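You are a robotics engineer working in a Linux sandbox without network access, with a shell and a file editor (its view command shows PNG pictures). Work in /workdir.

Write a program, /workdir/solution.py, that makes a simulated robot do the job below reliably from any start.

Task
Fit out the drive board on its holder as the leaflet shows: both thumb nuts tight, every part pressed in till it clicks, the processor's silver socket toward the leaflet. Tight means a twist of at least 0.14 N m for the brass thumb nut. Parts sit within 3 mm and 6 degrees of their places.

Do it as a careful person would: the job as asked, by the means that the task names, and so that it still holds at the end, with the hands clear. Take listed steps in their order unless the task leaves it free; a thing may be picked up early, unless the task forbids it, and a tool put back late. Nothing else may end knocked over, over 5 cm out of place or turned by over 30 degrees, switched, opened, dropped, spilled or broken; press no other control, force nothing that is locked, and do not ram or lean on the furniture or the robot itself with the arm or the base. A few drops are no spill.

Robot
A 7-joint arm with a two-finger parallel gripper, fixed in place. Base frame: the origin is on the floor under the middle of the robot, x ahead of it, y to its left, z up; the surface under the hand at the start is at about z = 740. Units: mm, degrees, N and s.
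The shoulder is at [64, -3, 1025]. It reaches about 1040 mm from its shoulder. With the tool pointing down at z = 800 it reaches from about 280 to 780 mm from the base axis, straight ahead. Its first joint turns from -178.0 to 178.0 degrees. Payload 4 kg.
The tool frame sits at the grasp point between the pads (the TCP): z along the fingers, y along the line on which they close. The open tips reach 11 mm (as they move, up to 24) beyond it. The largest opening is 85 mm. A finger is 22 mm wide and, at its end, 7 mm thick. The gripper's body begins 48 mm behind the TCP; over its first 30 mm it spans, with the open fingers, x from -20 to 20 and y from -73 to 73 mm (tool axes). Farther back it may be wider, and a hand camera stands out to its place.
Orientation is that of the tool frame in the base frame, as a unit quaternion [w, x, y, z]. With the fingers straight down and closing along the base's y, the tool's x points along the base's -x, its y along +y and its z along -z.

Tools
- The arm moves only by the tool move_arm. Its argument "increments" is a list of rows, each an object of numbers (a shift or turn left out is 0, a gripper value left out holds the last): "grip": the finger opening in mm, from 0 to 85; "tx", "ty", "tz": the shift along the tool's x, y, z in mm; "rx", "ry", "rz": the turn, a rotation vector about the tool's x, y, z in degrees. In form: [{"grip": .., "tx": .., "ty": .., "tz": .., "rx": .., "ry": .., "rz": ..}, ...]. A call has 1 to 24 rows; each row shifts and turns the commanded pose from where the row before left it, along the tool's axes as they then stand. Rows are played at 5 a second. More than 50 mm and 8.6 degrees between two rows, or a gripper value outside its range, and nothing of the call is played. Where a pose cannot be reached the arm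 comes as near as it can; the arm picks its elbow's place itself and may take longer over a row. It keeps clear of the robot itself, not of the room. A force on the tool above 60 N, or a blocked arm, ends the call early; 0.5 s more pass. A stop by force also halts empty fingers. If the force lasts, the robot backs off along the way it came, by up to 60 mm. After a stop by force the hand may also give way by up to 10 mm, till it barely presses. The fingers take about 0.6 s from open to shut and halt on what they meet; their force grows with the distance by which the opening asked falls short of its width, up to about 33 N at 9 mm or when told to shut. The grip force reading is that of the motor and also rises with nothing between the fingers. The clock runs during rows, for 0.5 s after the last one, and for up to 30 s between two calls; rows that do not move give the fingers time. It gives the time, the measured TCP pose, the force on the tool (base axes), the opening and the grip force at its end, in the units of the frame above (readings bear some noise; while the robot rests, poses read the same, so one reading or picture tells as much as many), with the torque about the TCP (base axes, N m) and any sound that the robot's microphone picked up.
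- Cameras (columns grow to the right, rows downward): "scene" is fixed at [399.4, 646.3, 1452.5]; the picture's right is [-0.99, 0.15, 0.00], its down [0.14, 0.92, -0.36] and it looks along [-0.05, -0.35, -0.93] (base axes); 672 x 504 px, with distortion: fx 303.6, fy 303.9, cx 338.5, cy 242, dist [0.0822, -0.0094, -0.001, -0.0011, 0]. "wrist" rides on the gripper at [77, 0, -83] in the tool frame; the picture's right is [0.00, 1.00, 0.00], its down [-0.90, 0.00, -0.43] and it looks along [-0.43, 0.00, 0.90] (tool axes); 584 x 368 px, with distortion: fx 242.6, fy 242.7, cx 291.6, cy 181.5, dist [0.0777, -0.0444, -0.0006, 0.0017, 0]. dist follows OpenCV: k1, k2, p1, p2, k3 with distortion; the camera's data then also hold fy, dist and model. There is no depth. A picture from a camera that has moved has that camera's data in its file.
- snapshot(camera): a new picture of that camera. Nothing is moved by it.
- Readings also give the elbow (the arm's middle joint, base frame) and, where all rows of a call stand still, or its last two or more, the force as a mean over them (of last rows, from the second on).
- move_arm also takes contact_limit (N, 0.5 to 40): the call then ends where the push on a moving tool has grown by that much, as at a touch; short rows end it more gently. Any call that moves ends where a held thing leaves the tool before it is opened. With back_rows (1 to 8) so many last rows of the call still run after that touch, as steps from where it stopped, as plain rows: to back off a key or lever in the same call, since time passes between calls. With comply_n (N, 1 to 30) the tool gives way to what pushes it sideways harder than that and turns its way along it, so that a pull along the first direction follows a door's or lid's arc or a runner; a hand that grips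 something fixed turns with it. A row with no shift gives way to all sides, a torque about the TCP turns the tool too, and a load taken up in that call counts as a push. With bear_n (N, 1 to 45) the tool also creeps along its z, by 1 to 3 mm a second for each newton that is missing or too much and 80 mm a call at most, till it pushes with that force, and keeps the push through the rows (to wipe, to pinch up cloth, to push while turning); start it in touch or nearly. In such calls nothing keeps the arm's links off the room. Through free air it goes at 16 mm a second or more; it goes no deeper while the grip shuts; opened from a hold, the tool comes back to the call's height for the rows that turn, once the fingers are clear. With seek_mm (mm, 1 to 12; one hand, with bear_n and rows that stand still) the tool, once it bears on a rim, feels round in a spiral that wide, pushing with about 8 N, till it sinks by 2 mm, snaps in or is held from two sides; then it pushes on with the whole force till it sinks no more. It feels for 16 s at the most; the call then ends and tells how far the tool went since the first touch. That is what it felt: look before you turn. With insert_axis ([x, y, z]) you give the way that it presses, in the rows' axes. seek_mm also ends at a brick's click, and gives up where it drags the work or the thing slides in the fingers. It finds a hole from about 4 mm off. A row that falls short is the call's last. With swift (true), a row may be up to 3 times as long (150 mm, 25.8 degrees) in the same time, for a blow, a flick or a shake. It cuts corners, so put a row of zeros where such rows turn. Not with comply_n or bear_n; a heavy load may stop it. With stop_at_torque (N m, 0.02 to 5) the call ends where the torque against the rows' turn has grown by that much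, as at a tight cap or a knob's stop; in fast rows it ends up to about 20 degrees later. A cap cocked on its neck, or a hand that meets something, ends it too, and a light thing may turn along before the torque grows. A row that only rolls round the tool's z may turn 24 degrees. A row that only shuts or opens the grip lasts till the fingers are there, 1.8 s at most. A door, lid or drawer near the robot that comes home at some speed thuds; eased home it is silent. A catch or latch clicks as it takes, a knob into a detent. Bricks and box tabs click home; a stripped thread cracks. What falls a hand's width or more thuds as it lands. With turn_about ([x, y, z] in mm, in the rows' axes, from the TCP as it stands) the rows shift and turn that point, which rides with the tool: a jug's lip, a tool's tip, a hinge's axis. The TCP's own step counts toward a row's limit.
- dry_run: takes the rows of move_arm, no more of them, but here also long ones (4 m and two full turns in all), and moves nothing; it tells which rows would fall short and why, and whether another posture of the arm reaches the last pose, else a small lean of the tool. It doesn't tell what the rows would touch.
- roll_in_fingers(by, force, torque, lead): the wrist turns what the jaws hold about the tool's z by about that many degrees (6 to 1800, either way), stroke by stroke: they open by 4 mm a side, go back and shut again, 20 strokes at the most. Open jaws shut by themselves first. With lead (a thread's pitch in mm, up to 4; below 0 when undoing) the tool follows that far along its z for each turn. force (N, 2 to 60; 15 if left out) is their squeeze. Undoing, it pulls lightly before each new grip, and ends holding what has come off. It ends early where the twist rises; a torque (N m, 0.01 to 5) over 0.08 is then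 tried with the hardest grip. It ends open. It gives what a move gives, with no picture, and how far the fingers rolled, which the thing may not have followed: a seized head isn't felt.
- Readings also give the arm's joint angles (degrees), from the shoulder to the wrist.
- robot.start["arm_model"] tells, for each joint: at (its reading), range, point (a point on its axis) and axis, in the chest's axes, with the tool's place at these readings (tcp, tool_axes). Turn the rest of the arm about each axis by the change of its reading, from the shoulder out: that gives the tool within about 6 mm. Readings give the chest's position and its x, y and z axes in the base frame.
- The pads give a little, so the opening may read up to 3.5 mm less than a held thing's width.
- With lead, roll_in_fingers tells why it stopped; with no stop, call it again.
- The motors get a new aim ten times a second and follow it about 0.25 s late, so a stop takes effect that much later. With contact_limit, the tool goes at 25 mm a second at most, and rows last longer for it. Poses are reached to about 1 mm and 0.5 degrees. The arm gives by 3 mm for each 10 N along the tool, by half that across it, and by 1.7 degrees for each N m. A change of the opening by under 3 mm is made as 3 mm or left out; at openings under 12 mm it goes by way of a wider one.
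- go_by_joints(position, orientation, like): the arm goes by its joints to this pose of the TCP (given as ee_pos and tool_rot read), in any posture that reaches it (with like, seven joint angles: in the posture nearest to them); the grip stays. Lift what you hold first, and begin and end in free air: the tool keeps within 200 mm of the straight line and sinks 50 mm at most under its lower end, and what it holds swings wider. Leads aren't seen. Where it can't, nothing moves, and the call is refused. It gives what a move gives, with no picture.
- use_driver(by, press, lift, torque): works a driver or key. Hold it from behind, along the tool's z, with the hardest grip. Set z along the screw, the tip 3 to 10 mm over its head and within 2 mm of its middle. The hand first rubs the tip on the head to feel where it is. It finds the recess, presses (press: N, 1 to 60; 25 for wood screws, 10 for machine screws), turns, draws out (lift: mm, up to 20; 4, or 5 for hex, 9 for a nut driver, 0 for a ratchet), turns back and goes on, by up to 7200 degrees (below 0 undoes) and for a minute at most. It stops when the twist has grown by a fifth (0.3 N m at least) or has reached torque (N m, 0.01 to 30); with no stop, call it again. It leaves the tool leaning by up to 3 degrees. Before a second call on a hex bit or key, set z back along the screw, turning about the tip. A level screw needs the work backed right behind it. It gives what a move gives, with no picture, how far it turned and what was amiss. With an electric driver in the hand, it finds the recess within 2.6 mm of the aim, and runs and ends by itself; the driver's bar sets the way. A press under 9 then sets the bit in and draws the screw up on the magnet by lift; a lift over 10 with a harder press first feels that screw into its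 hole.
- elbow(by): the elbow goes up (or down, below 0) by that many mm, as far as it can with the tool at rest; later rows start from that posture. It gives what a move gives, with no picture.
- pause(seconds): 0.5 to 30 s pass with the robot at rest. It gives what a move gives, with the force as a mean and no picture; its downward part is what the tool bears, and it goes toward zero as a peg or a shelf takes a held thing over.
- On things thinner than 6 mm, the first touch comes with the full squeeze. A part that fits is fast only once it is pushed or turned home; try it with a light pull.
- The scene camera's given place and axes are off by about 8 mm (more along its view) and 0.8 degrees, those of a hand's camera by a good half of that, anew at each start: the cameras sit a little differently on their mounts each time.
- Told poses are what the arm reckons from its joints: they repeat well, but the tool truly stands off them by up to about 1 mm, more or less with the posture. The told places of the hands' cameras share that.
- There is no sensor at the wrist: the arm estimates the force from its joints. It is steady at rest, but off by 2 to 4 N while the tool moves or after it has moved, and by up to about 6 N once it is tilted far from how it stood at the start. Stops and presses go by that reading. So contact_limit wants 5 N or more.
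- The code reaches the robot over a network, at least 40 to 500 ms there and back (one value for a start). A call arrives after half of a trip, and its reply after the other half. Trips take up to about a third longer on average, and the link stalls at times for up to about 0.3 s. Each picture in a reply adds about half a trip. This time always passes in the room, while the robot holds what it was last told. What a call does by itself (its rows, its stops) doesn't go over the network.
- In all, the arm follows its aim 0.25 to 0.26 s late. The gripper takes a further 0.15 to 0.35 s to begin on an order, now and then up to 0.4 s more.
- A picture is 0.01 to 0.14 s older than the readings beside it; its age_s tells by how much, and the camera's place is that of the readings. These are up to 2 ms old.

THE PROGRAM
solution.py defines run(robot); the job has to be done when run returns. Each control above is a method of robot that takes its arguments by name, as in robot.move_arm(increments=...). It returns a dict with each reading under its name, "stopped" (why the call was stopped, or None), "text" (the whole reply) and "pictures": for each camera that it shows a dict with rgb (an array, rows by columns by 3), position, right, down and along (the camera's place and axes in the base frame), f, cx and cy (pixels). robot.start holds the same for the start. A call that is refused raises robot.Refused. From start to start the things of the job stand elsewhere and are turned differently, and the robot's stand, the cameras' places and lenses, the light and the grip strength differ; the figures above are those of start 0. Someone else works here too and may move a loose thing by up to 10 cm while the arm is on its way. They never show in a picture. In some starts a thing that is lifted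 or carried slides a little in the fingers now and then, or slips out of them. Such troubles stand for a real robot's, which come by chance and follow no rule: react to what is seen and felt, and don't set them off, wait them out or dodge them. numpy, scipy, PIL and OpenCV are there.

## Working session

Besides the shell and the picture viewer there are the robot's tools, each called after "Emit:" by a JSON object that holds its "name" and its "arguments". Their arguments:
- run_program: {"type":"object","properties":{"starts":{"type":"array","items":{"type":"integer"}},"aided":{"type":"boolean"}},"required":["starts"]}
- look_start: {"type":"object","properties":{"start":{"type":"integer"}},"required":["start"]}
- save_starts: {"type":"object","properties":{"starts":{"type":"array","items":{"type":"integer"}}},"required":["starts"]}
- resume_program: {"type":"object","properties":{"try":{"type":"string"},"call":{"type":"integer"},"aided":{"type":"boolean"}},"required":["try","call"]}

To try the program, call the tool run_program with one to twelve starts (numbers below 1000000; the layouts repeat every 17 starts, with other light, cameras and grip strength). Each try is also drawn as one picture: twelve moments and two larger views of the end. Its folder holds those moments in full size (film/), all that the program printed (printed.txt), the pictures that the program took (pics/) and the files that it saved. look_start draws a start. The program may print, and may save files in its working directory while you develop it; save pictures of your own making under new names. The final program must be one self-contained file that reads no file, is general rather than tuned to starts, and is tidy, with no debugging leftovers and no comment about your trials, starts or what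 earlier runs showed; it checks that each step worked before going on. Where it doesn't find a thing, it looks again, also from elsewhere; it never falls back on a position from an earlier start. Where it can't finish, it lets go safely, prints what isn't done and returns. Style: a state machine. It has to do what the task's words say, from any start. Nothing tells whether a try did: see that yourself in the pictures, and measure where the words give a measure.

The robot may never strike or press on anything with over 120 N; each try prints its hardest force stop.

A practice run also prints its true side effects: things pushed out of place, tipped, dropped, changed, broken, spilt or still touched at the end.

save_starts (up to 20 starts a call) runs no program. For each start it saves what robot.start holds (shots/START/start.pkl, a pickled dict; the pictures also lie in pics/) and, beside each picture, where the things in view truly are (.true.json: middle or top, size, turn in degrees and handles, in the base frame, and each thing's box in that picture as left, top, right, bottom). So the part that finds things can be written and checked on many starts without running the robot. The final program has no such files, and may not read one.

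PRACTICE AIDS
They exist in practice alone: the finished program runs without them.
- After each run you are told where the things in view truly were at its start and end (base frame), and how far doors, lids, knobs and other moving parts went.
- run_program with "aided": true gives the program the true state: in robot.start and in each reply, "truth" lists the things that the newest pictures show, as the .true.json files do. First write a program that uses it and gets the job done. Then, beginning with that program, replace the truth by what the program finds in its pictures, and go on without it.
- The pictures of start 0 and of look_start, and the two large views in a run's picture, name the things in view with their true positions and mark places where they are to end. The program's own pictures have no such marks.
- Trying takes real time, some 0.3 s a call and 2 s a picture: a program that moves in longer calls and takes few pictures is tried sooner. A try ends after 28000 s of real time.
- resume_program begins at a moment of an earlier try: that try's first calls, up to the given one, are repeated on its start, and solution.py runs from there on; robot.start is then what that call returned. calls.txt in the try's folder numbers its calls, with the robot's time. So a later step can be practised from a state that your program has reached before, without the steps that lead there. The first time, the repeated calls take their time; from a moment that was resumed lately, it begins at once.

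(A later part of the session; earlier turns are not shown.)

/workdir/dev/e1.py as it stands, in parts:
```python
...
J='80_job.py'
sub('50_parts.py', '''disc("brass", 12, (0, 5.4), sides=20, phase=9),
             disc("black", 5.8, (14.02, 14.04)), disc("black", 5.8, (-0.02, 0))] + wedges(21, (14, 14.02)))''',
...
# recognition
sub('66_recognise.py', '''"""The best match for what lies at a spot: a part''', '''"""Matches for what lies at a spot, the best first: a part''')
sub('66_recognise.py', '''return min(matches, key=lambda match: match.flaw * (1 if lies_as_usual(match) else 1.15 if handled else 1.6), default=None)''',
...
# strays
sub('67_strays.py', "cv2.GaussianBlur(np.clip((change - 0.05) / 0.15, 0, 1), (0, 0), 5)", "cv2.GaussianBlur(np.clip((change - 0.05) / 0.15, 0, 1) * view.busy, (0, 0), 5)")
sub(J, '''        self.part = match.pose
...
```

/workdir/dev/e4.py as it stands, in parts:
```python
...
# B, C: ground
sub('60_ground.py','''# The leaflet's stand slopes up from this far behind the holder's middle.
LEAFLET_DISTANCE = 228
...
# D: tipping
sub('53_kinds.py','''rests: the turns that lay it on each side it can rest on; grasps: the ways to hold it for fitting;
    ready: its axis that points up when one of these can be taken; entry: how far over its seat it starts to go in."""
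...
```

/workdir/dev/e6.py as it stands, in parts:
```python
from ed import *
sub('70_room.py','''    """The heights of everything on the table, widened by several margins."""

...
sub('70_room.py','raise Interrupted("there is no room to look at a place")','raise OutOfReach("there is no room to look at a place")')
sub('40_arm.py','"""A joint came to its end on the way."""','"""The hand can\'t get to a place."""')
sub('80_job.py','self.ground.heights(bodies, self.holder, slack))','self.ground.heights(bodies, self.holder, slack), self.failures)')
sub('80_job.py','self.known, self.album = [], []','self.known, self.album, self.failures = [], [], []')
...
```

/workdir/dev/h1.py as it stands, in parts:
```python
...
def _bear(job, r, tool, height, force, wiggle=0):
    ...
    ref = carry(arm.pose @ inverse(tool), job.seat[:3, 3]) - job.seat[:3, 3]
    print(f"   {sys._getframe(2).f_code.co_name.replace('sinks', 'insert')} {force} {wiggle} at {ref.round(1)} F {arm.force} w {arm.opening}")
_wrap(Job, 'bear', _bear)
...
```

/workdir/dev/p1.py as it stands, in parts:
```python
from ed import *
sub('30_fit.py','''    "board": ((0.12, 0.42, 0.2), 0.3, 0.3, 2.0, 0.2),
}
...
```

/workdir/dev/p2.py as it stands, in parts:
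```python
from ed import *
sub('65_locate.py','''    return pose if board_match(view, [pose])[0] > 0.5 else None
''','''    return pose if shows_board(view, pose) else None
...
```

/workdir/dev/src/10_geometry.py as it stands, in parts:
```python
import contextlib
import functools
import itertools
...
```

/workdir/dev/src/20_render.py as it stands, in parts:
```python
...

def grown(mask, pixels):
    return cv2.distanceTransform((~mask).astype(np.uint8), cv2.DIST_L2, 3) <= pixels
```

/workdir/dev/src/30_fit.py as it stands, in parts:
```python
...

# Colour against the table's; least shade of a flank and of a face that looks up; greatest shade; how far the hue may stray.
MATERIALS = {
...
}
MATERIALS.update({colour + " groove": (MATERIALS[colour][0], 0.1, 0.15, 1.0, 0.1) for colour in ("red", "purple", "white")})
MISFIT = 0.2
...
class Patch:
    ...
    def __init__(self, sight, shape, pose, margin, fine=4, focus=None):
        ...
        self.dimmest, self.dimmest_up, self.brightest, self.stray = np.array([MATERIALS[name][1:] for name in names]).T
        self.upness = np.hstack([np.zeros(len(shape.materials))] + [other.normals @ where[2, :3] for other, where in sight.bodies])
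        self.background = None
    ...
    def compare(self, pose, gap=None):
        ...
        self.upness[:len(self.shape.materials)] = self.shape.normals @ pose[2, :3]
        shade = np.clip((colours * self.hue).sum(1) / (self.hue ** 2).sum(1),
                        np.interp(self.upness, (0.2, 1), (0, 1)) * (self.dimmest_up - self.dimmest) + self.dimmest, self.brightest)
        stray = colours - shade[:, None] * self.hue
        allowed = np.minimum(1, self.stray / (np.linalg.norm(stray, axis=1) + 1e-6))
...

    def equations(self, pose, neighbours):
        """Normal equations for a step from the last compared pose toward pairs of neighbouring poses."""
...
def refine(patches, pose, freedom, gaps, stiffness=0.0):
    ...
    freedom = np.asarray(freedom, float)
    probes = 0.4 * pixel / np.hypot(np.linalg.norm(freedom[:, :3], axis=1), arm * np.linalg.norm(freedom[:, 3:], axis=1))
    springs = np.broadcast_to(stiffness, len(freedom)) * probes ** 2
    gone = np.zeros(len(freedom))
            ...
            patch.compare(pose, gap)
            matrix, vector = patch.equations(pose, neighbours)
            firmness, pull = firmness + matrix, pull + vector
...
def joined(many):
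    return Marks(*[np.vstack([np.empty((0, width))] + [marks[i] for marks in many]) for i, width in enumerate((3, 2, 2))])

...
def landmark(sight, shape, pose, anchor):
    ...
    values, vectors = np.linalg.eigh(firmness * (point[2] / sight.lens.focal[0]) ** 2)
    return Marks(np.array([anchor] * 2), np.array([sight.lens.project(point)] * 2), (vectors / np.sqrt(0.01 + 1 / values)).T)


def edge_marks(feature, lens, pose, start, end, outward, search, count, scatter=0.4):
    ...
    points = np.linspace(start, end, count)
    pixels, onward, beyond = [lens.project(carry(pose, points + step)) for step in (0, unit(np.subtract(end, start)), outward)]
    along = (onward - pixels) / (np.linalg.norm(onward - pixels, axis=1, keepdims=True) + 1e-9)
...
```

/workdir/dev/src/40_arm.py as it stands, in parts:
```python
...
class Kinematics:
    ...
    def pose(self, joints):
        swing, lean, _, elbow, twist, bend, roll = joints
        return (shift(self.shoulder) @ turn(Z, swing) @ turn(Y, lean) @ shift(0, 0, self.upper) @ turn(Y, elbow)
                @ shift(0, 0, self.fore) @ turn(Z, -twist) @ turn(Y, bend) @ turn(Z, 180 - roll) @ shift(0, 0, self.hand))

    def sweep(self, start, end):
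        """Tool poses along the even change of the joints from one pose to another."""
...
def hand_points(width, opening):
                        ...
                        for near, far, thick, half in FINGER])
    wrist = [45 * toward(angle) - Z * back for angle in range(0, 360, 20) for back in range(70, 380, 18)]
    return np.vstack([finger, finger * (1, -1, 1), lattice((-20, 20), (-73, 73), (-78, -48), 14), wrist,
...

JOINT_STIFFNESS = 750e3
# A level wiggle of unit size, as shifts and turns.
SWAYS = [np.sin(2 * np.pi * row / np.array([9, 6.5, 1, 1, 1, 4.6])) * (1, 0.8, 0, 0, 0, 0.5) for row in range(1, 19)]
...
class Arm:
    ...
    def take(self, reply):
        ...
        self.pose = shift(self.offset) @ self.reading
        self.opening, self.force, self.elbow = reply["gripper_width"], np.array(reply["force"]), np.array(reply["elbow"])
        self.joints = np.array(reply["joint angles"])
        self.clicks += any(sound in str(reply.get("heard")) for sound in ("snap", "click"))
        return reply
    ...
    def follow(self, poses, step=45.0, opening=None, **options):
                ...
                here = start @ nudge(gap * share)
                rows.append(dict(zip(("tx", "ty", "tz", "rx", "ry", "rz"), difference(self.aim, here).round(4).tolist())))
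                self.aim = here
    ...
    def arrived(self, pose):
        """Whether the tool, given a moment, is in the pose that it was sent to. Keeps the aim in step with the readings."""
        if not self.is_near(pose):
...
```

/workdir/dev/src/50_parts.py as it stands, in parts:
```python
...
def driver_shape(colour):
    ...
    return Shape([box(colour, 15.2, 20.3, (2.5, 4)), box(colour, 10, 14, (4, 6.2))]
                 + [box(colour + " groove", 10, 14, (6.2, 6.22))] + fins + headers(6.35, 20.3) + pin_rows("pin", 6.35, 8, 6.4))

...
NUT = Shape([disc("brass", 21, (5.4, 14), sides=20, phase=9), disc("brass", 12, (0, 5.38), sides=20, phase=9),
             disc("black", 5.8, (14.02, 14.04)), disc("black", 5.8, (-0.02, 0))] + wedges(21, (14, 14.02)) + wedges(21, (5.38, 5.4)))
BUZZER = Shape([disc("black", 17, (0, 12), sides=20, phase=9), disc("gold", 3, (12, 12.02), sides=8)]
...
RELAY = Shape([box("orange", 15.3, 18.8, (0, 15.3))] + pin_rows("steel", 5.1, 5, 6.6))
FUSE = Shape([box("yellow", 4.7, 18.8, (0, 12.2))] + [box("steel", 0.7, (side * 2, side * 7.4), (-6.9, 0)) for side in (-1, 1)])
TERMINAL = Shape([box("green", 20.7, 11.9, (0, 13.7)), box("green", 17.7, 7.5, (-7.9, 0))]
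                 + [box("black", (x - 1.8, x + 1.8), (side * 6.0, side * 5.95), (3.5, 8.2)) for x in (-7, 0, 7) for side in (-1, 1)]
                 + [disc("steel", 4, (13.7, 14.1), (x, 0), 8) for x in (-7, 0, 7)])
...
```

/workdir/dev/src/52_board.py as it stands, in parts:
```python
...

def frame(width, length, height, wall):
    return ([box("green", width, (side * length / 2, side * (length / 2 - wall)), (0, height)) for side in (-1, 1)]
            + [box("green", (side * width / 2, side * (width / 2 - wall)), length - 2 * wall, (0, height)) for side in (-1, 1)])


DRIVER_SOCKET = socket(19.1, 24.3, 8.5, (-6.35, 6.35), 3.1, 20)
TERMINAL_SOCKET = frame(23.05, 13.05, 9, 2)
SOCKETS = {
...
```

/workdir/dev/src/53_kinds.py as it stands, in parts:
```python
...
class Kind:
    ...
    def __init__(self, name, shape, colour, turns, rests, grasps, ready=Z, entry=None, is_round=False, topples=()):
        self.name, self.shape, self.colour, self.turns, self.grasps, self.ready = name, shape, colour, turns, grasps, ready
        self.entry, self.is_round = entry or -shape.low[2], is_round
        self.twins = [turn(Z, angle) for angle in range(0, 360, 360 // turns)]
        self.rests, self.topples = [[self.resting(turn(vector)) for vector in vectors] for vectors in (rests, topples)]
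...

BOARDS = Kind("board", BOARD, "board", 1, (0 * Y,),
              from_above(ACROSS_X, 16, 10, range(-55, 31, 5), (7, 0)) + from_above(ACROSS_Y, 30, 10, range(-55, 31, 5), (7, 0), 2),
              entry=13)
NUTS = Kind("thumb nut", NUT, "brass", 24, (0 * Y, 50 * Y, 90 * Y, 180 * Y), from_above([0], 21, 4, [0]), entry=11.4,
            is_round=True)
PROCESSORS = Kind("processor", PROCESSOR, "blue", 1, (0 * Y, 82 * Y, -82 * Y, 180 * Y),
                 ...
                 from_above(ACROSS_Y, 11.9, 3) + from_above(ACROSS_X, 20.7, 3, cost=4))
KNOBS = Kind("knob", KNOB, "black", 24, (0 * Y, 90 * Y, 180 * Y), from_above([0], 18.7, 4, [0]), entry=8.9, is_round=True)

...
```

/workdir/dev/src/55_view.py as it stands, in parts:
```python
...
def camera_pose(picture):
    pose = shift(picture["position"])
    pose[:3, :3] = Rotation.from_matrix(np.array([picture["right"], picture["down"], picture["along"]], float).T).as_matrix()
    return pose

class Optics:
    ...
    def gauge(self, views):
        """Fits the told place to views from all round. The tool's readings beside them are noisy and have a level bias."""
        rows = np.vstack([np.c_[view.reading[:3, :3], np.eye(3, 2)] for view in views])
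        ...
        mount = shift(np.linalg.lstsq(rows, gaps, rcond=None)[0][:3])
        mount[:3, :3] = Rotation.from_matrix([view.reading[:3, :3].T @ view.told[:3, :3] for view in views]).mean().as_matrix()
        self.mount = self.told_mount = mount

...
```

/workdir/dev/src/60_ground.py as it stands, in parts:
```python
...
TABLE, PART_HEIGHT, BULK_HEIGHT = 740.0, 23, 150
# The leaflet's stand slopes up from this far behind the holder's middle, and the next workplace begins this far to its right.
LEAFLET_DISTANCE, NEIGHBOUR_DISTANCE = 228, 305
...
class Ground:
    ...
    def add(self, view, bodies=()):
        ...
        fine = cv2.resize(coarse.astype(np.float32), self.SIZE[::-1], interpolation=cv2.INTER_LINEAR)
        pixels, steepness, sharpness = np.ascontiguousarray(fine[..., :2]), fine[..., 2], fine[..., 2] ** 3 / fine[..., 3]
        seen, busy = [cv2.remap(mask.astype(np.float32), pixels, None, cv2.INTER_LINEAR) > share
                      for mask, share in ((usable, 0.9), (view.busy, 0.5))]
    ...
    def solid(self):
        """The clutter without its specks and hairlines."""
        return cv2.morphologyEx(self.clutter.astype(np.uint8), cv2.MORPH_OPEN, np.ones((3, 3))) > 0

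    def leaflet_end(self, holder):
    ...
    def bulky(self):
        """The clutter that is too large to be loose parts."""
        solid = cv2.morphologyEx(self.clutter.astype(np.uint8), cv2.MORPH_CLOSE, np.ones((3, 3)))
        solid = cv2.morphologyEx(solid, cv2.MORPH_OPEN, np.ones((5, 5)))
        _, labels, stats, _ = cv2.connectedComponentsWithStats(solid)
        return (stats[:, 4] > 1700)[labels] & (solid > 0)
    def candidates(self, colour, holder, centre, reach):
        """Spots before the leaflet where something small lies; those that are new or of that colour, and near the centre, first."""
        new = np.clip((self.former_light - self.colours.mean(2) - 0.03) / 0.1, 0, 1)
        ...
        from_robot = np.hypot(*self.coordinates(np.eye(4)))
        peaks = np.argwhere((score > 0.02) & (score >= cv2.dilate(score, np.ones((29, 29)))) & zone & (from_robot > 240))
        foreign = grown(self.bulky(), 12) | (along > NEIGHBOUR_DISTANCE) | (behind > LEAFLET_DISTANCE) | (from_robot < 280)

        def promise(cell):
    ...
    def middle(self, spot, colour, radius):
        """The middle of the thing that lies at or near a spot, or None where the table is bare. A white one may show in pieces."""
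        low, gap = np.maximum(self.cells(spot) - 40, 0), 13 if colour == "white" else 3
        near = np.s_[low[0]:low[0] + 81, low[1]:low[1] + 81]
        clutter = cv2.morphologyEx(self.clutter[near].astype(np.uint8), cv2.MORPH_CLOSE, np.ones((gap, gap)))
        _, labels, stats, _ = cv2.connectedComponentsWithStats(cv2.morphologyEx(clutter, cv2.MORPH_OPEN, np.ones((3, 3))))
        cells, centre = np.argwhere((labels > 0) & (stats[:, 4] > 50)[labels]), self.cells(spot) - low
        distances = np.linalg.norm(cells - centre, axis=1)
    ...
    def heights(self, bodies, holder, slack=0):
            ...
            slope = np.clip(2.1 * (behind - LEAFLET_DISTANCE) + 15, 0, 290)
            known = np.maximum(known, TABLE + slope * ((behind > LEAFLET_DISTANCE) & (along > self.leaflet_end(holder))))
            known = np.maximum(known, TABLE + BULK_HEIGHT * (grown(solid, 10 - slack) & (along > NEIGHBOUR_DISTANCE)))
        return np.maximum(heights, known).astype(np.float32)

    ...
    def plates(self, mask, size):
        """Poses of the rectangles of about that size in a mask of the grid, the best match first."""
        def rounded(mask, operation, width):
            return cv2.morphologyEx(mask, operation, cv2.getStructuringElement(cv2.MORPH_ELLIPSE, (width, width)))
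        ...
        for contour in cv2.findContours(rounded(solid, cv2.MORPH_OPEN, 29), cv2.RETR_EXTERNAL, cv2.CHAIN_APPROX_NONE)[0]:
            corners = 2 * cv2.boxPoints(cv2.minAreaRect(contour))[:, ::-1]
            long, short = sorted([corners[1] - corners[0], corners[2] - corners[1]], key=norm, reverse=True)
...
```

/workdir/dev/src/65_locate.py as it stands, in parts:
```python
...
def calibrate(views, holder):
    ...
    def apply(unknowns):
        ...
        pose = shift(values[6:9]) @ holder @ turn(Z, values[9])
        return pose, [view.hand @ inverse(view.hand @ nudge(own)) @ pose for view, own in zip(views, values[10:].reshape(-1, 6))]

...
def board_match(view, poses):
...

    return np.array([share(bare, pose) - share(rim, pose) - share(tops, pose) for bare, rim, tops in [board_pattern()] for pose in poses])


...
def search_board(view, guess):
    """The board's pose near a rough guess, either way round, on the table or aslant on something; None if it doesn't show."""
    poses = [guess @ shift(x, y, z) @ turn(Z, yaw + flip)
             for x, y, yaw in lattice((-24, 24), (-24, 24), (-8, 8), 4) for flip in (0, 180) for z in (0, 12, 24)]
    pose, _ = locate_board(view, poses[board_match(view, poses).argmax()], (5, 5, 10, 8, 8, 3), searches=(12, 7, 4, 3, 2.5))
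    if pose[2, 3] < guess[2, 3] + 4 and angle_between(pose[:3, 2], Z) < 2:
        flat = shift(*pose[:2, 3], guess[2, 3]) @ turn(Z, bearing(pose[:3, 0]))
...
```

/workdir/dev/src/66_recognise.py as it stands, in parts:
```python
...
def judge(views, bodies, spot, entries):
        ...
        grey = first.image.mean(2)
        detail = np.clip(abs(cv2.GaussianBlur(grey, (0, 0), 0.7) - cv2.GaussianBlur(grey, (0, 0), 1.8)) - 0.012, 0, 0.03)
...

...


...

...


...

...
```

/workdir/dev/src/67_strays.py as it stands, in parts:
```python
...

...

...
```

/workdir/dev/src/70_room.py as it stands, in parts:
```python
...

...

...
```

```bash
cd /workdir/dev; cp ../solution.py before_tidy.py; cat > tidy1.py <<'E'
from ed import *
def brk(f,a,b,indent):
    """Break a line between a and b."""
    sub(f,a+' '+b,a+'\n'+' '*indent+b)
f='10_geometry.py'
sub(f,'import contextlib\n','''"""Fits out the drive board on its holder as the leaflet shows.

The wrist camera surveys the table and is calibrated on the holder. Then each of the leaflet's steps goes through the
states of Job: find the part, plan, pick it up (setting it down again till it lies right for fitting), align, insert,
and lay, tighten or press it. A step counts once the board is seen on its posts, the nut takes its torque, or the part
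has clicked. A mishap leads to the state recover, and from there to a new search for the part.
"""
import contextlib
''')
f='30_fit.py'
sub(f,"# Colour against the table's; least shade of a flank and of a face that looks up; greatest shade; how far the hue may stray.",
"# For each material: its colour against the table's, the least shade of a flank and of a face that looks up,\n# the greatest shade, and how far the hue may stray.")
brk(f,'0.1, 0.15, 1.0, 0.1)','for colour in',18)
brk(f,'np.hstack([np.zeros(len(shape.materials))]','+ [other.normals',32)
sub(f,'''        shade = np.clip((colours * self.hue).sum(1) / (self.hue ** 2).sum(1),
                        np.interp(self.upness, (0.2, 1), (0, 1)) * (self.dimmest_up - self.dimmest) + self.dimmest, self.brightest)
''','''        dimmest = self.dimmest + np.interp(self.upness, (0.2, 1), (0, 1)) * (self.dimmest_up - self.dimmest)
        shade = np.clip((colours * self.hue).sum(1) / (self.hue ** 2).sum(1), dimmest, self.brightest)
''')
sub(f,'''    probes = 0.4 * pixel / np.hypot(np.linalg.norm(freedom[:, :3], axis=1), arm * np.linalg.norm(freedom[:, 3:], axis=1))
''','''    probes = 0.4 * pixel / np.linalg.norm(freedom * (1, 1, 1, arm, arm, arm), axis=1)
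''')
sub(f,'def equations(self, pose, neighbours)','def equations(self, neighbours)')
sub(f,'patch.equations(pose, neighbours)','patch.equations(neighbours)')
brk(f,'[marks[i] for marks in many])','for i, width',19)
sub(f,'''    return Marks(np.array([anchor] * 2), np.array([sight.lens.project(point)] * 2), (vectors / np.sqrt(0.01 + 1 / values)).T)
''','''    weights = (vectors / np.sqrt(0.01 + 1 / values)).T
    return Marks(np.array([anchor] * 2), np.array([sight.lens.project(point)] * 2), weights)
''')
brk(f,'[lens.project(carry(pose, points + step))','for step in',30)
f='40_arm.py'
sub(f,'''        return (shift(self.shoulder) @ turn(Z, swing) @ turn(Y, lean) @ shift(0, 0, self.upper) @ turn(Y, elbow)
                @ shift(0, 0, self.fore) @ turn(Z, -twist) @ turn(Y, bend) @ turn(Z, 180 - roll) @ shift(0, 0, self.hand))
''','''        return (shift(self.shoulder) @ turn(Z, swing) @ turn(Y, lean) @ shift(0, 0, self.upper)
                @ turn(Y, elbow) @ shift(0, 0, self.fore)
                @ turn(Z, -twist) @ turn(Y, bend) @ turn(Z, 180 - roll) @ shift(0, 0, self.hand))
''')
sub(f,'''        self.opening, self.force, self.elbow = reply["gripper_width"], np.array(reply["force"]), np.array(reply["elbow"])
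        self.joints = np.array(reply["joint angles"])
''','''        self.opening = reply["gripper_width"]
        self.elbow, self.joints = np.array(reply["elbow"]), np.array(reply["joint angles"])
''')
sub(f,'''dict(zip(("tx", "ty", "tz", "rx", "ry", "rz"), ''','''dict(zip(ROW_KEYS, ''')
sub(f,'JOINT_STIFFNESS = 750e3\n','ROW_KEYS = ("tx", "ty", "tz", "rx", "ry", "rz")\nJOINT_STIFFNESS = 750e3\n')
sub(f,"Whether the tool, given a moment, is in the pose that it was sent to. Keeps the aim in step with the readings.","Whether the tool, given a moment, is where it was sent. Keeps the aim in step with the readings.")
f='50_parts.py'
brk(f,'(6.2, 6.22))] + fins','+ headers',17)
brk(f,'disc("black", 5.8, (-0.02, 0))]','+ wedges(21, (14',12)
brk(f,'(0, 12.2))]','+ [box("steel", 0.7',13)
brk(f,'(3.5, 8.2))','for x in',20)
f='52_board.py'
between(f,'def frame(','DRIVER_SOCKET =','''def frame(width, length, height, wall):
    return [box("green", x, y, (0, height)) for side in (-1, 1)
            for x, y in ((width, (side * length / 2, side * (length / 2 - wall))),
                         ((side * width / 2, side * (width / 2 - wall)), length - 2 * wall))]


''')
f='53_kinds.py'
sub(f,'''        self.name, self.shape, self.colour, self.turns, self.grasps, self.ready = name, shape, colour, turns, grasps, ready
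        self.entry, self.is_round = entry or -shape.low[2], is_round
''','''        self.name, self.shape, self.colour, self.turns, self.grasps = name, shape, colour, turns, grasps
        self.ready, self.entry, self.is_round = ready, entry or -shape.low[2], is_round
''')
sub(f,'''              from_above(ACROSS_X, 16, 10, range(-55, 31, 5), (7, 0)) + from_above(ACROSS_Y, 30, 10, range(-55, 31, 5), (7, 0), 2),
              entry=13)''','''              from_above(ACROSS_X, 16, 10, range(-55, 31, 5), (7, 0))
              + from_above(ACROSS_Y, 30, 10, range(-55, 31, 5), (7, 0), 2), entry=13)''')
sub(f,'BOARDS = Kind(','# The board is held by its heat sink.\nBOARDS = Kind(')
brk(f,'from_above([0], 18.7, 4, [0]), entry=8.9,','is_round=True)',13)
f='55_view.py'
sub(f,'''    pose = shift(picture["position"])
    pose[:3, :3] = Rotation.from_matrix(np.array([picture["right"], picture["down"], picture["along"]], float).T).as_matrix()
''','''    pose, axes = shift(picture["position"]), np.array([picture["right"], picture["down"], picture["along"]], float)
    pose[:3, :3] = Rotation.from_matrix(axes.T).as_matrix()
''')
sub(f,"The tool's readings beside them are noisy and have a level bias.","The tool's readings are noisy and have a level bias.")
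sub(f,'''        mount[:3, :3] = Rotation.from_matrix([view.reading[:3, :3].T @ view.told[:3, :3] for view in views]).mean().as_matrix()
''','''        turns = Rotation.from_matrix([view.reading[:3, :3].T @ view.told[:3, :3] for view in views])
        mount[:3, :3] = turns.mean().as_matrix()
''')
f='60_ground.py'
sub(f,"# The leaflet's stand slopes up from this far behind the holder's middle, and the next workplace begins this far to its right.","# From the holder's middle: how far behind it the leaflet's stand rises, and how far right the next workplace begins.")
sub(f,'''        pixels, steepness, sharpness = np.ascontiguousarray(fine[..., :2]), fine[..., 2], fine[..., 2] ** 3 / fine[..., 3]
''','''        pixels, steepness = np.ascontiguousarray(fine[..., :2]), fine[..., 2]
        sharpness = steepness ** 3 / fine[..., 3]
''')
sub(f,"Spots before the leaflet where something small lies; those that are new or of that colour, and near the centre, first.","Spots where something small lies; those that are new or of that colour, and near the centre, come first.")
sub(f,'''        peaks = np.argwhere((score > 0.02) & (score >= cv2.dilate(score, np.ones((29, 29)))) & zone & (from_robot > 240))
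        foreign = grown(self.bulky(), 12) | (along > NEIGHBOUR_DISTANCE) | (behind > LEAFLET_DISTANCE) | (from_robot < 280)
''','''        zone &= from_robot > 240
        peaks = np.argwhere((score > 0.02) & (score >= cv2.dilate(score, np.ones((29, 29)))) & zone)
        foreign = (along > NEIGHBOUR_DISTANCE) | (behind > LEAFLET_DISTANCE) | (from_robot < 280)
        foreign |= grown(self.bulky(), 12)
''')
sub(f,"The middle of the thing that lies at or near a spot, or None where the table is bare. A white one may show in pieces.","The middle of the thing at or near a spot; None where the table is bare. A white one may show in pieces.")
sub(f,'''        clutter = cv2.morphologyEx(self.clutter[near].astype(np.uint8), cv2.MORPH_CLOSE, np.ones((gap, gap)))
        _, labels, stats, _ = cv2.connectedComponentsWithStats(cv2.morphologyEx(clutter, cv2.MORPH_OPEN, np.ones((3, 3))))
''','''        _, labels, stats, _ = cv2.connectedComponentsWithStats(opened(closed(self.clutter[near], gap), 3))
''')
sub(f,'''        return cv2.morphologyEx(self.clutter.astype(np.uint8), cv2.MORPH_OPEN, np.ones((3, 3))) > 0
''','''        return opened(self.clutter, 3) > 0
''')
sub(f,'''        solid = cv2.morphologyEx(self.clutter.astype(np.uint8), cv2.MORPH_CLOSE, np.ones((3, 3)))
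        solid = cv2.morphologyEx(solid, cv2.MORPH_OPEN, np.ones((5, 5)))
''','''        solid = opened(closed(self.clutter, 3), 5)
''')
sub(f,'''            known = np.maximum(known, TABLE + slope * ((behind > LEAFLET_DISTANCE) & (along > self.leaflet_end(holder))))
            known = np.maximum(known, TABLE + BULK_HEIGHT * (grown(solid, 10 - slack) & (along > NEIGHBOUR_DISTANCE)))
''','''            leaflet = slope * ((behind > LEAFLET_DISTANCE) & (along > self.leaflet_end(holder)))
            neighbours = BULK_HEIGHT * (grown(solid, 10 - slack) & (along > NEIGHBOUR_DISTANCE))
            known = np.maximum(known, TABLE + np.maximum(leaflet, neighbours))
''')
between(f,'''        def rounded(mask''','''            corners = 2 *''','''        mask = opened(closed(mask[::2, ::2], 3, cv2.MORPH_ELLIPSE), 3, cv2.MORPH_ELLIPSE)
        solid = np.zeros_like(mask)
        cv2.drawContours(solid, cv2.findContours(mask, cv2.RETR_EXTERNAL, cv2.CHAIN_APPROX_SIMPLE)[0], -1, 1, -1)
        solid, found = opened(solid, 29, cv2.MORPH_ELLIPSE), []
        for contour in cv2.findContours(solid, cv2.RETR_EXTERNAL, cv2.CHAIN_APPROX_NONE)[0]:
''')
sub('20_render.py','def grown(mask, pixels):','''def opened(mask, width, form=cv2.MORPH_RECT):
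    return cv2.morphologyEx(mask.astype(np.uint8), cv2.MORPH_OPEN, cv2.getStructuringElement(form, (width, width)))


def closed(mask, width, form=cv2.MORPH_RECT):
    return cv2.morphologyEx(mask.astype(np.uint8), cv2.MORPH_CLOSE, cv2.getStructuringElement(form, (width, width)))


def grown(mask, pixels):''')
f='65_locate.py'
brk(f,'nudge(own)) @ pose','for view, own',22)
sub(f,'''    return np.array([share(bare, pose) - share(rim, pose) - share(tops, pose) for bare, rim, tops in [board_pattern()] for pose in poses])
''','''    bare, rim, tops = board_pattern()
    return np.array([share(bare, pose) - share(rim, pose) - share(tops, pose) for pose in poses])
''')
sub(f,"The board's pose near a rough guess, either way round, on the table or aslant on something; None if it doesn't show.","The board's pose near a rough guess, either way round, flat or aslant on something; None if it doesn't show.")
sub(f,'''    pose, _ = locate_board(view, poses[board_match(view, poses).argmax()], (5, 5, 10, 8, 8, 3), searches=(12, 7, 4, 3, 2.5))
''','''    best = poses[board_match(view, poses).argmax()]
    pose, _ = locate_board(view, best, (5, 5, 10, 8, 8, 3), searches=(12, 7, 4, 3, 2.5))
''')
f='66_recognise.py'
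sub(f,'''        detail = np.clip(abs(cv2.GaussianBlur(grey, (0, 0), 0.7) - cv2.GaussianBlur(grey, (0, 0), 1.8)) - 0.012, 0, 0.03)
        detail *= region & ~grown(~first.open, 2)
''','''        detail = abs(cv2.GaussianBlur(grey, (0, 0), 0.7) - cv2.GaussianBlur(grey, (0, 0), 1.8))
        detail = np.clip(detail - 0.012, 0, 0.03) * (region & ~grown(~first.open, 2))
''')
sub(f,'''            flaws[index] += misfit(patch, pose) / bare + detail[~grown(patch.cover > 0.3, 3)].sum() / (detail.sum() + 0.1)
    return sorted((Match(flaw / len(views), *entry) for flaw, entry in zip(flaws, entries)), key=lambda match: match.flaw)
''','''            flaws[index] += misfit(patch, pose) / bare
            flaws[index] += detail[~grown(patch.cover > 0.3, 3)].sum() / (detail.sum() + 0.1)
    return [Match(flaws[index] / len(views), *entries[index]) for index in np.argsort(flaws, kind="stable")]
''')
brk(f,'kind.rests[:2], 3)','+ likely_poses',15)
brk(f,'(tip - 37.5, tip))','for side in',18)
sub(f,'''    sight = Sight(1.7 * view.image, view.lens, inverse(view.optics.mount), view.optics.blur, [(fingers_at(opening), np.eye(4))])
    return refine([Patch(sight, shape, hold, 16)], hold, np.eye(6)[[0, 1, 4]], (8, 6, 5, 4, 3, 2, 1.5, 1.5), (2, 30, 0.5))[0]
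''','''    fingers = [(fingers_at(opening), np.eye(4))]
    sight = Sight(1.7 * view.image, view.lens, inverse(view.optics.mount), view.optics.blur, fingers)
    patch = Patch(sight, shape, hold, 16)
    return refine([patch], hold, np.eye(6)[[0, 1, 4]], (8, 6, 5, 4, 3, 2, 1.5, 1.5), (2, 30, 0.5))[0]
''')
between(f,'''    dark = -window''','''    return yaws[''','''    def slid(image, across, along):
        return cv2.warpAffine(image, np.float32([[1, 0, across], [0, 1, along]]), image.shape[::-1],
                              flags=cv2.INTER_CUBIC, borderMode=cv2.BORDER_REPLICATE)

    dark = -window.cut(view.image).mean(2)
    templates = np.array([lines(drawn) for drawn in pins])
    matches = np.max([templates @ lines(slid(dark, across, along)) - 0.05 * across ** 2
                      for across in np.linspace(-1, 1, 9) for along in np.linspace(-1, 1, 5)], axis=0)
''')
f='67_strays.py'
sub(f,"A patch whose background is an earlier picture. The known bodies show in that already, so they only hide the shape.","A patch whose background is an earlier picture. The known bodies show in that, so here they only hide things.")
sub(f,"The best match for a part that lies on the board in the views but not in the earlier ones. solids: what stands there.","The best match for a part that lies among the board's solids in the views but not in the earlier ones.")
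sub(f,'''        patches = [Overlay(view.sight(bodies)._replace(image=soft(view.image), blur=np.hypot(view.optics.blur, softness)),
                           soft(backdrop), kind.shape, spot, fine) for view, backdrop in zip(views, backdrops)]
''','''        blur = np.hypot(views[0].optics.blur, softness)
        patches = [Overlay(view.sight(bodies)._replace(image=soft(view.image), blur=blur), soft(backdrop), kind.shape,
                           spot, fine) for view, backdrop in zip(views, backdrops)]
''')
f='70_room.py'
sub(f,"The heights of everything on the table, widened by several margins, and the tool poses in which a grasp has failed.","The heights of everything on the table, widened by several margins, and the tool poses of failed grasps.")
sub(f,'''        leeway = min(self.kinematics.leeway(tool), self.kinematics.leeway(raised(tool, max(10, TABLE + 90 - tool[2, 3]))))
''','''        leeway = min(self.kinematics.leeway(raised(tool, lift)) for lift in (0, max(10, TABLE + 90 - tool[2, 3])))
''')
sub(f,'''        options = [(70 * scale + abs(slant) + abs(turned) / 20, scale, downward(np.zeros(3), outward + turned, slant - 9), rise)
                   for scale in (1, 1.15, 1.35, 1.7) for slant in (0, -11, 11, -21, -31) for turned in range(-135, 136, 45)]
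''','''        options = [(70 * scale + abs(slant) + abs(turned) / 20, scale,
                    downward(np.zeros(3), outward + turned, slant - 9), rise) for scale in (1, 1.15, 1.35, 1.7)
                   for slant in (0, -11, 11, -21, -31) for turned in range(-135, 136, 45)]
''')
between(f,'''        shares = np.linspace(0, 1, len(sweep))''','''            lifts = [''','''        shares = np.linspace(0, 1, len(sweep))
        sweep = [raised(pose, start[2, 3] + share * (end[2, 3] - start[2, 3]) - pose[2, 3])
                 for pose, share in zip(sweep, shares)]
        best = np.inf, None
        for inward in (0, 50, 110):
            path = [self.kinematics.drawn_in(pose, inward * np.sin(np.pi * share)) for pose, share in zip(sweep, shares)]
            checked = [a @ nudge(difference(a, b) * part / 4) for a, b in zip(path, path[1:]) for part in range(4)]
''')
sub(f,"Grasps that close and point along these axes of a part, and stay over the plane z = 0 with the part in each of rests.","Grasps that close and point along these axes of a part, and stay over the plane z = 0 in each of its rests.")
sub(f,"The part's axes that lie about level, made quite level, with how much closing along each counts against a plan.","The part's axes that lie about level, made quite level, each with the cost of closing the fingers along it.")
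brk(f,'14 + abs(wrap(4 * angle)) / 30)','for angle in',13)
sub(f,'''            ways = [(grasp, raised(rest, drop)) for drop in (0, 6) for grasp in
                    pinches(kind.shape, across, along, [kind.resting(pose), raised(rest, drop)], cost + kind.slant(rest) / 5 + 3 * drop)]
''','''            ways = [(grasp, raised(rest, drop)) for drop in (0, 6)
                    for grasp in pinches(kind.shape, across, along, [kind.resting(pose), raised(rest, drop)],
                                         cost + kind.slant(rest) / 5 + 3 * drop)]
''')
sub(f,"Grasps of a part that lies at any slant among other things. The closing line may be more level than the part's axis.","Grasps of a part that lies at any slant among other things. The fingers may close more level than its axis.")
sub(f,'''    axes = [(Z, 8), (-Z, 8)] + [(toward(angle), 14 * (angle % 90 > 0 and not kind.is_round)) for angle in range(0, 360, 15)]
''','''    axes = [(Z, 8), (-Z, 8)]
    axes += [(toward(angle), 14 * (angle % 90 > 0 and not kind.is_round)) for angle in range(0, 360, 15)]
''')
sub(f,'''[rest], cost + abs(slope - tilt) / 2 + abs(tilt) / 8 + abs(lean) / 6,
                                   (0, 3, 6, 9, 12))''','''[rest],
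                                   cost + abs(slope - tilt) / 2 + abs(tilt) / 8 + abs(lean) / 6, (0, 3, 6, 9, 12))''')
sub(f,'''        return cheapest((grasp.cost + self.room.strain(twin @ grasp.tool, grasp.width) + max(0, -50 - lean_of(twin @ grasp.tool)),
                         twin) for twin in twins)
''','''        return cheapest((grasp.cost + self.strain(twin, grasp) + max(0, -50 - lean_of(twin @ grasp.tool)), twin)
                        for twin in twins)
''')
sub(f,'''    def taking(self, pose''','''    def strain(self, pose, grasp):
        return self.room.strain(pose @ grasp.tool, grasp.width)

    def taking(self, pose''')
sub(f,'''if self.room.strain(pose @ grasp.tool, grasp.width) < np.inf and''','''if self.strain(pose, grasp) < np.inf and''')
sub(f,'''grasp.cost + self.room.strain(pose @ grasp.tool, grasp.width), grasp)''','''grasp.cost + self.strain(pose, grasp), grasp)''')
sub(f,'''room.strain(raised(seat @ twin @ grasp.tool, 3.5), grasp.width)''','''self.strain(raised(seat @ twin, 3.5), grasp)''')
sub(f,"Moves that leave the part on a bare spot, in a pose that allows one of the following grasps if these are given.","Moves that leave the part on a bare spot, in a pose that allows one of the following grasps, if given.")
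between(f,'''        moves, joints = [], self''','''            if total < np.inf''','''        moves, joints = [], self.room.kinematics.joints

        def burden(goal):
            strain = self.strain(goal, grasp)
            if strain == np.inf:
                return strain
            onward = 0 if following is None else cheapest(self.taking(goal, then) for then in following)[0]
            return strain + norm(joints(goal @ grasp.tool) - joints(part @ grasp.tool)) / 40 + onward

        for spot in self.room.free_spots(part[:3, 3], self.seat[:3, 3], 112 if self.kind is BOARDS else 28):
            goals = [shift(spot) @ turn(Z, yaw) @ rest for yaw in range(0, 360, 12)]
            total, goal = cheapest((burden(goal), goal) for goal in goals)
''')
f='80_job.py'
brk(f,'+ 270 * Z, outward)','for distance in',18)
sub(f,'''        self.travel(self.room.lookout(spot, distance, round(opening or self.arm.opening), self.optics.mount, **how), opening)
''','''        pose = self.room.lookout(spot, distance, round(opening or self.arm.opening), self.optics.mount, **how)
        self.travel(pose, opening)
''')
brk(f,'return 100 * self.room.clears(pose, 30) + min(self.arm.kinematics.leeway(pose), 30)','+ 50 * abs',20)
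sub(f,'return 100 * self.room','return (100 * self.room'); sub(f,'abs(pose[:2, 0] @ axis[:2])','abs(pose[:2, 0] @ axis[:2]))')
sub(f,'''        return [self.look_at(carry(self.board, (along, -8, 10)), WIDE_VIEW - 10, like=downward(np.zeros(3), bearing(self.board[:3, 1]), lean))
                for along, lean in OVER_THE_BOARD]
''','''        return [self.look_at(carry(self.board, (along, -8, 10)), WIDE_VIEW - 10,
                             like=downward(np.zeros(3), bearing(self.board[:3, 1]), lean))
                for along, lean in OVER_THE_BOARD]
''')
sub(f,'''        for heading, height, lean in ROUND_THE_HOLDER:
            pose = downward(holder[:3, 3] + height * Z, bearing(holder[:3, 3] - self.arm.kinematics.shoulder) + heading, lean)
''','''        outward = bearing(holder[:3, 3] - self.arm.kinematics.shoulder)
        for heading, height, lean in ROUND_THE_HOLDER:
            pose = downward(holder[:3, 3] + height * Z, outward + heading, lean)
''')
sub(f,'''        self.holder, error = calibrate(views + [view for view in self.surveyed if view.shows(holder[:3, 3], -20)], holder)
''','''        from_afar = [view for view in self.surveyed if view.shows(holder[:3, 3], -20)]
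        self.holder, error = calibrate(views + from_afar, holder)
''')
sub(f,'''        self.board = None
        views = self.surveyed if self.last_seen is None else [self.note(self.look_at(on_table(self.last_seen), SURVEY_VIEW + 40))]
''','''        self.board, views = None, self.surveyed
        if self.last_seen is not None:
            views = [self.note(self.look_at(on_table(self.last_seen), SURVEY_VIEW + 40))]
''')
sub(f,'''        expected = self.part if self.part is not None and apart(carry(self.part, kind.shape.middle), spot) < 10 else None
''','''        unmoved = self.part is not None and apart(carry(self.part, kind.shape.middle), spot) < 10
        expected = self.part if unmoved else None
''')
sub(f,'(1 if expected is not None else limit','(1 if unmoved else limit')
sub(f,'expected) if expected is not None else lies_as_usual','expected) if unmoved else lies_as_usual')
sub(f,'''        return (carry(seen, shape.middle) - carry(self.hold, shape.middle))[0], rotation_vector(seen @ inverse(self.hold))[1]
''','''        moved = carry(seen, shape.middle) - carry(self.hold, shape.middle)
        return moved[0], rotation_vector(seen @ inverse(self.hold))[1]
''')
sub(f,'''            across = abs(self.hold[1, :3])
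            pose, _ = locate_board(view, view.hand @ self.hold, np.r_[3 - 2.7 * across, 0.1 + 3 * across], searches=(8, 4, 2.5))
''','''            across = abs(self.hold[1, :3])
            scatter = np.r_[3 - 2.7 * across, 0.1 + 3 * across]
            pose, _ = locate_board(view, view.hand @ self.hold, scatter, searches=(8, 4, 2.5))
''')
brk(f,'*step.seat[:3, 3])','for step in self.done[1:]}',16)
sub(f,"Tries the part at its seat and at places close by; a round one, whose turn is less sure, also at other turns.","Tries the part at its seat and close by; a round one, whose turn is less sure, also at other turns.")
sub(f,"Sets the part on a place and wiggles it under rising pushes. Lifts it off again unless it goes in that deep.","Sets the part on a place and wiggles it under rising pushes. Lifts it off unless it goes in that deep.")
E
python3 tidy1.py && ./build.sh && awk 'length>120 {print FILENAME":"FNR": "$0}' src/*.py | sed 's/^src\///'; sed -i "s/{arm.force}/{DEV['reply']['force']}/" h1.py; grep -n "arm.force" *.py | head -3
```

```text
70_room.py:76:             path = [self.kinematics.drawn_in(pose, inward * np.sin(np.pi * share)) for pose, share in zip(sweep, shares)]
solution_039.py:2054:    print(f"   {sys._getframe(2).f_code.co_name} {force} {wiggle} at {ref.round(1)} F {arm.force} w {arm.opening}")
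```

```bash
cd /workdir/dev; export OMP_NUM_THREADS=1; python3 - <<'E'
from ed import *
sub('70_room.py','''inward * np.sin(np.pi * share)) for pose, share in zip(sweep, shares)]''','''inward * np.sin(np.pi * share))
                    for pose, share in zip(sweep, shares)]''')
E
./build.sh; cat > t49.py <<'E'
import importlib.util,sys,pickle,cv2,numpy as np
def mod(p,n):
    s=importlib.util.spec_from_file_location(n,p); m=importlib.util.module_from_spec(s); s.loader.exec_module(m); return m
A=mod('before_tidy.py','a'); B=mod('../solution.py','b')
import lib
run='058_start100'; L=lib.load('/workdir/runs/'+run+'/log.pkl')
def view(M,i):
    e=L[i]; p=dict(e['pic']); p['rgb']=cv2.imread('/workdir/runs/'+run+'/v%03d.png'%i)[:,:,::-1].copy()
    o=M.Optics(p,lib.told_cam(p)@M.inverse(L[-1]['told_mount'])); o.mount=L[-1]['mount']; return M.View(p,e.get('reading'),o)
H=L[-1]['holder']; out=[]
for M in (A,B):
    r=[]; g=M.Ground()
    for i in range(9): g.add(view(M,i))
    r+=[g.holders()[0],g.boards()[0],g.heights([(M.HOLDER,H)],H,2),np.array(g.candidates('red',H,H[:3,3],340))]
    ex=[i for i,e in enumerate(L) if e['name']=='examine']
    for i in ex[3:9:2]:
        k=M.STEPS[L[i]['step']].kind; v=view(M,i); g.add(v)
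        spot=v.points([[292,120]],740)[0]; spot=g.middle(spot,k.colour,15); r.append(spot)
        ms=M.recognise(v,[],spot,k,[M.RELAYS]); r+=[np.array([m.flaw for m in ms]),ms[0].pose]
    i=[i for i,e in enumerate(L) if e['name']=='read_pins'][0]; r.append(np.array(M.turn_of_pins(view(M,i),L[i]['hold'],L[i]['opening'])))
    i=[i for i,e in enumerate(L) if e['name']=='look_over_board'][0]; r.append(M.locate_board(view(M,i),L[i]['board'],(1,1,1,1,1,1))[0])
    K=M.Kinematics(lib.load('/workdir/shots/100/start.pkl')); room=M.Room(K,g,g.heights([(M.HOLDER,H)],H),[])
    r.append(np.array(room.route(M.downward((500,0,800),0),M.downward((600,450,790),40,20),M.hand_points(30,30))))
    for st in M.STEPS[3:10:2]:
        m=M.Planner(room,st.kind,L[i]['board']@st.seat,H).next_move(M.shift(560,560,740)@st.kind.rests[0]); r+=[m.goal,m.grasp.tool,np.array(m.cost)]
    out.append(r)
print([round(float(np.abs(a-b).max()),5) if a.shape==b.shape else 'shape' for a,b in zip(*out)])
E
python3 t49.py; sed -n '/^class Job/,$p' src/80_job.py | grep -n -A1 "    def " | grep -v '"""' | grep -B1 -v "def \|^--" | grep "def " | awk '{print $3}' | tr '\n' ' '
```

```text
__init__(self, run(self): step(self): seat(self): furniture(self): bodies(self): bodies_near(self, map_room(self, travel(self, aloft(pose): held_bulk(self): look(self): look_at(self, merit(pose): note(self, look_over_table(self): look_over_board(self): begin(self): survey(self): measure_holder(self): find(self): find_board(self): plan(self): choose_move(self): pick(self): set_down(self): leave(self, let_go(self, clicked(self): bear(self, lay_board(self): leave_on_stud(self): press(self): press_with_tips(self): next_step(self): finish(self): Traceback (most recent call last):
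  File "/workdir/dev/t49.py", line 25, in <module>
    m=M.Planner(room,st.kind,L[i]['board']@st.seat,H).next_move(M.shift(560,560,740)@st.kind.rests[0]); r+=[m.goal,m.grasp.tool,np.array(m.cost)]
                                                                                                            ^^^^^^
AttributeError: 'NoneType' object has no attribute 'goal'
```

```bash
cd /workdir/dev; export OMP_NUM_THREADS=1; sed -i 's/M.shift(560,560,740)/M.shift(400,600,740)/' t49.py; python3 t49.py
```

```text
Traceback (most recent call last):
  File "/workdir/dev/t49.py", line 25, in <module>
    m=M.Planner(room,st.kind,L[i]['board']@st.seat,H).next_move(M.shift(400,600,740)@st.kind.rests[0]); r+=[m.goal,m.grasp.tool,np.array(m.cost)]
                                                                                                            ^^^^^^
AttributeError: 'NoneType' object has no attribute 'goal'
```

```bash
cd /workdir/dev; export OMP_NUM_THREADS=1; sed -i "s/    K=M.Kinematics/    g.wipe(M.HOLDER,H,40); g.wipe(M.BOARD,g.boards()[0],40); K=M.Kinematics/" t49.py; python3 t49.py
```

```text
[0.0, 0.0, 0.0, 0.0, 0.0, 0.0, 0.0, 0.0, 0.0, 0.0, 0.0, 0.0, 0.0, 0.0, 0.0, 0.0, 0.0, 0.0, 0.0, 0.0, 0.0, 0.0, 0.0, 0.0, 0.0, 0.0, 0.0, 0.0]
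```

```bash
cd /workdir/dev; python3 - <<'E'
from ed import *
f='80_job.py'
def doc(head,text): sub(f,'    def '+head+':\n','    def '+head+':\n        """'+text+'"""\n')
doc('travel(self, pose, opening=None)','Goes to a pose over everything on the table, with the held part.')
doc('note(self, view)','Enters a view in the map of the table.')
doc('measure_holder(self)','Looks at the holder from all round, which gives both its pose and the camera\'s true place on the hand.')
doc('find(self)','Examines one likely place after another till the part shows.')
doc('plan(self)','Chooses the next move, and looks whether the place is still free if it ends on the table.')
doc('pick(self)','Looks at the part once more, since someone may have moved it, and takes it.')
doc('leave(self, goal)','Sets the held part on the table in that pose.')
doc('lay_board(self)','Slides the board down its studs, lets go, and looks whether it lies on the posts.')
doc('press(self)','Presses the held part home till it clicks.')
doc('press_with_tips(self)','Presses with the shut fingers on a part that slides in the grip before it clicks.')
doc('finish(self)','Leaves nothing in the fingers, takes the hand clear, and tells what is not done.')
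E
./build.sh h1.py; awk 'length>120 {print FILENAME":"FNR}' src/*.py
```

```text
(no output)
```

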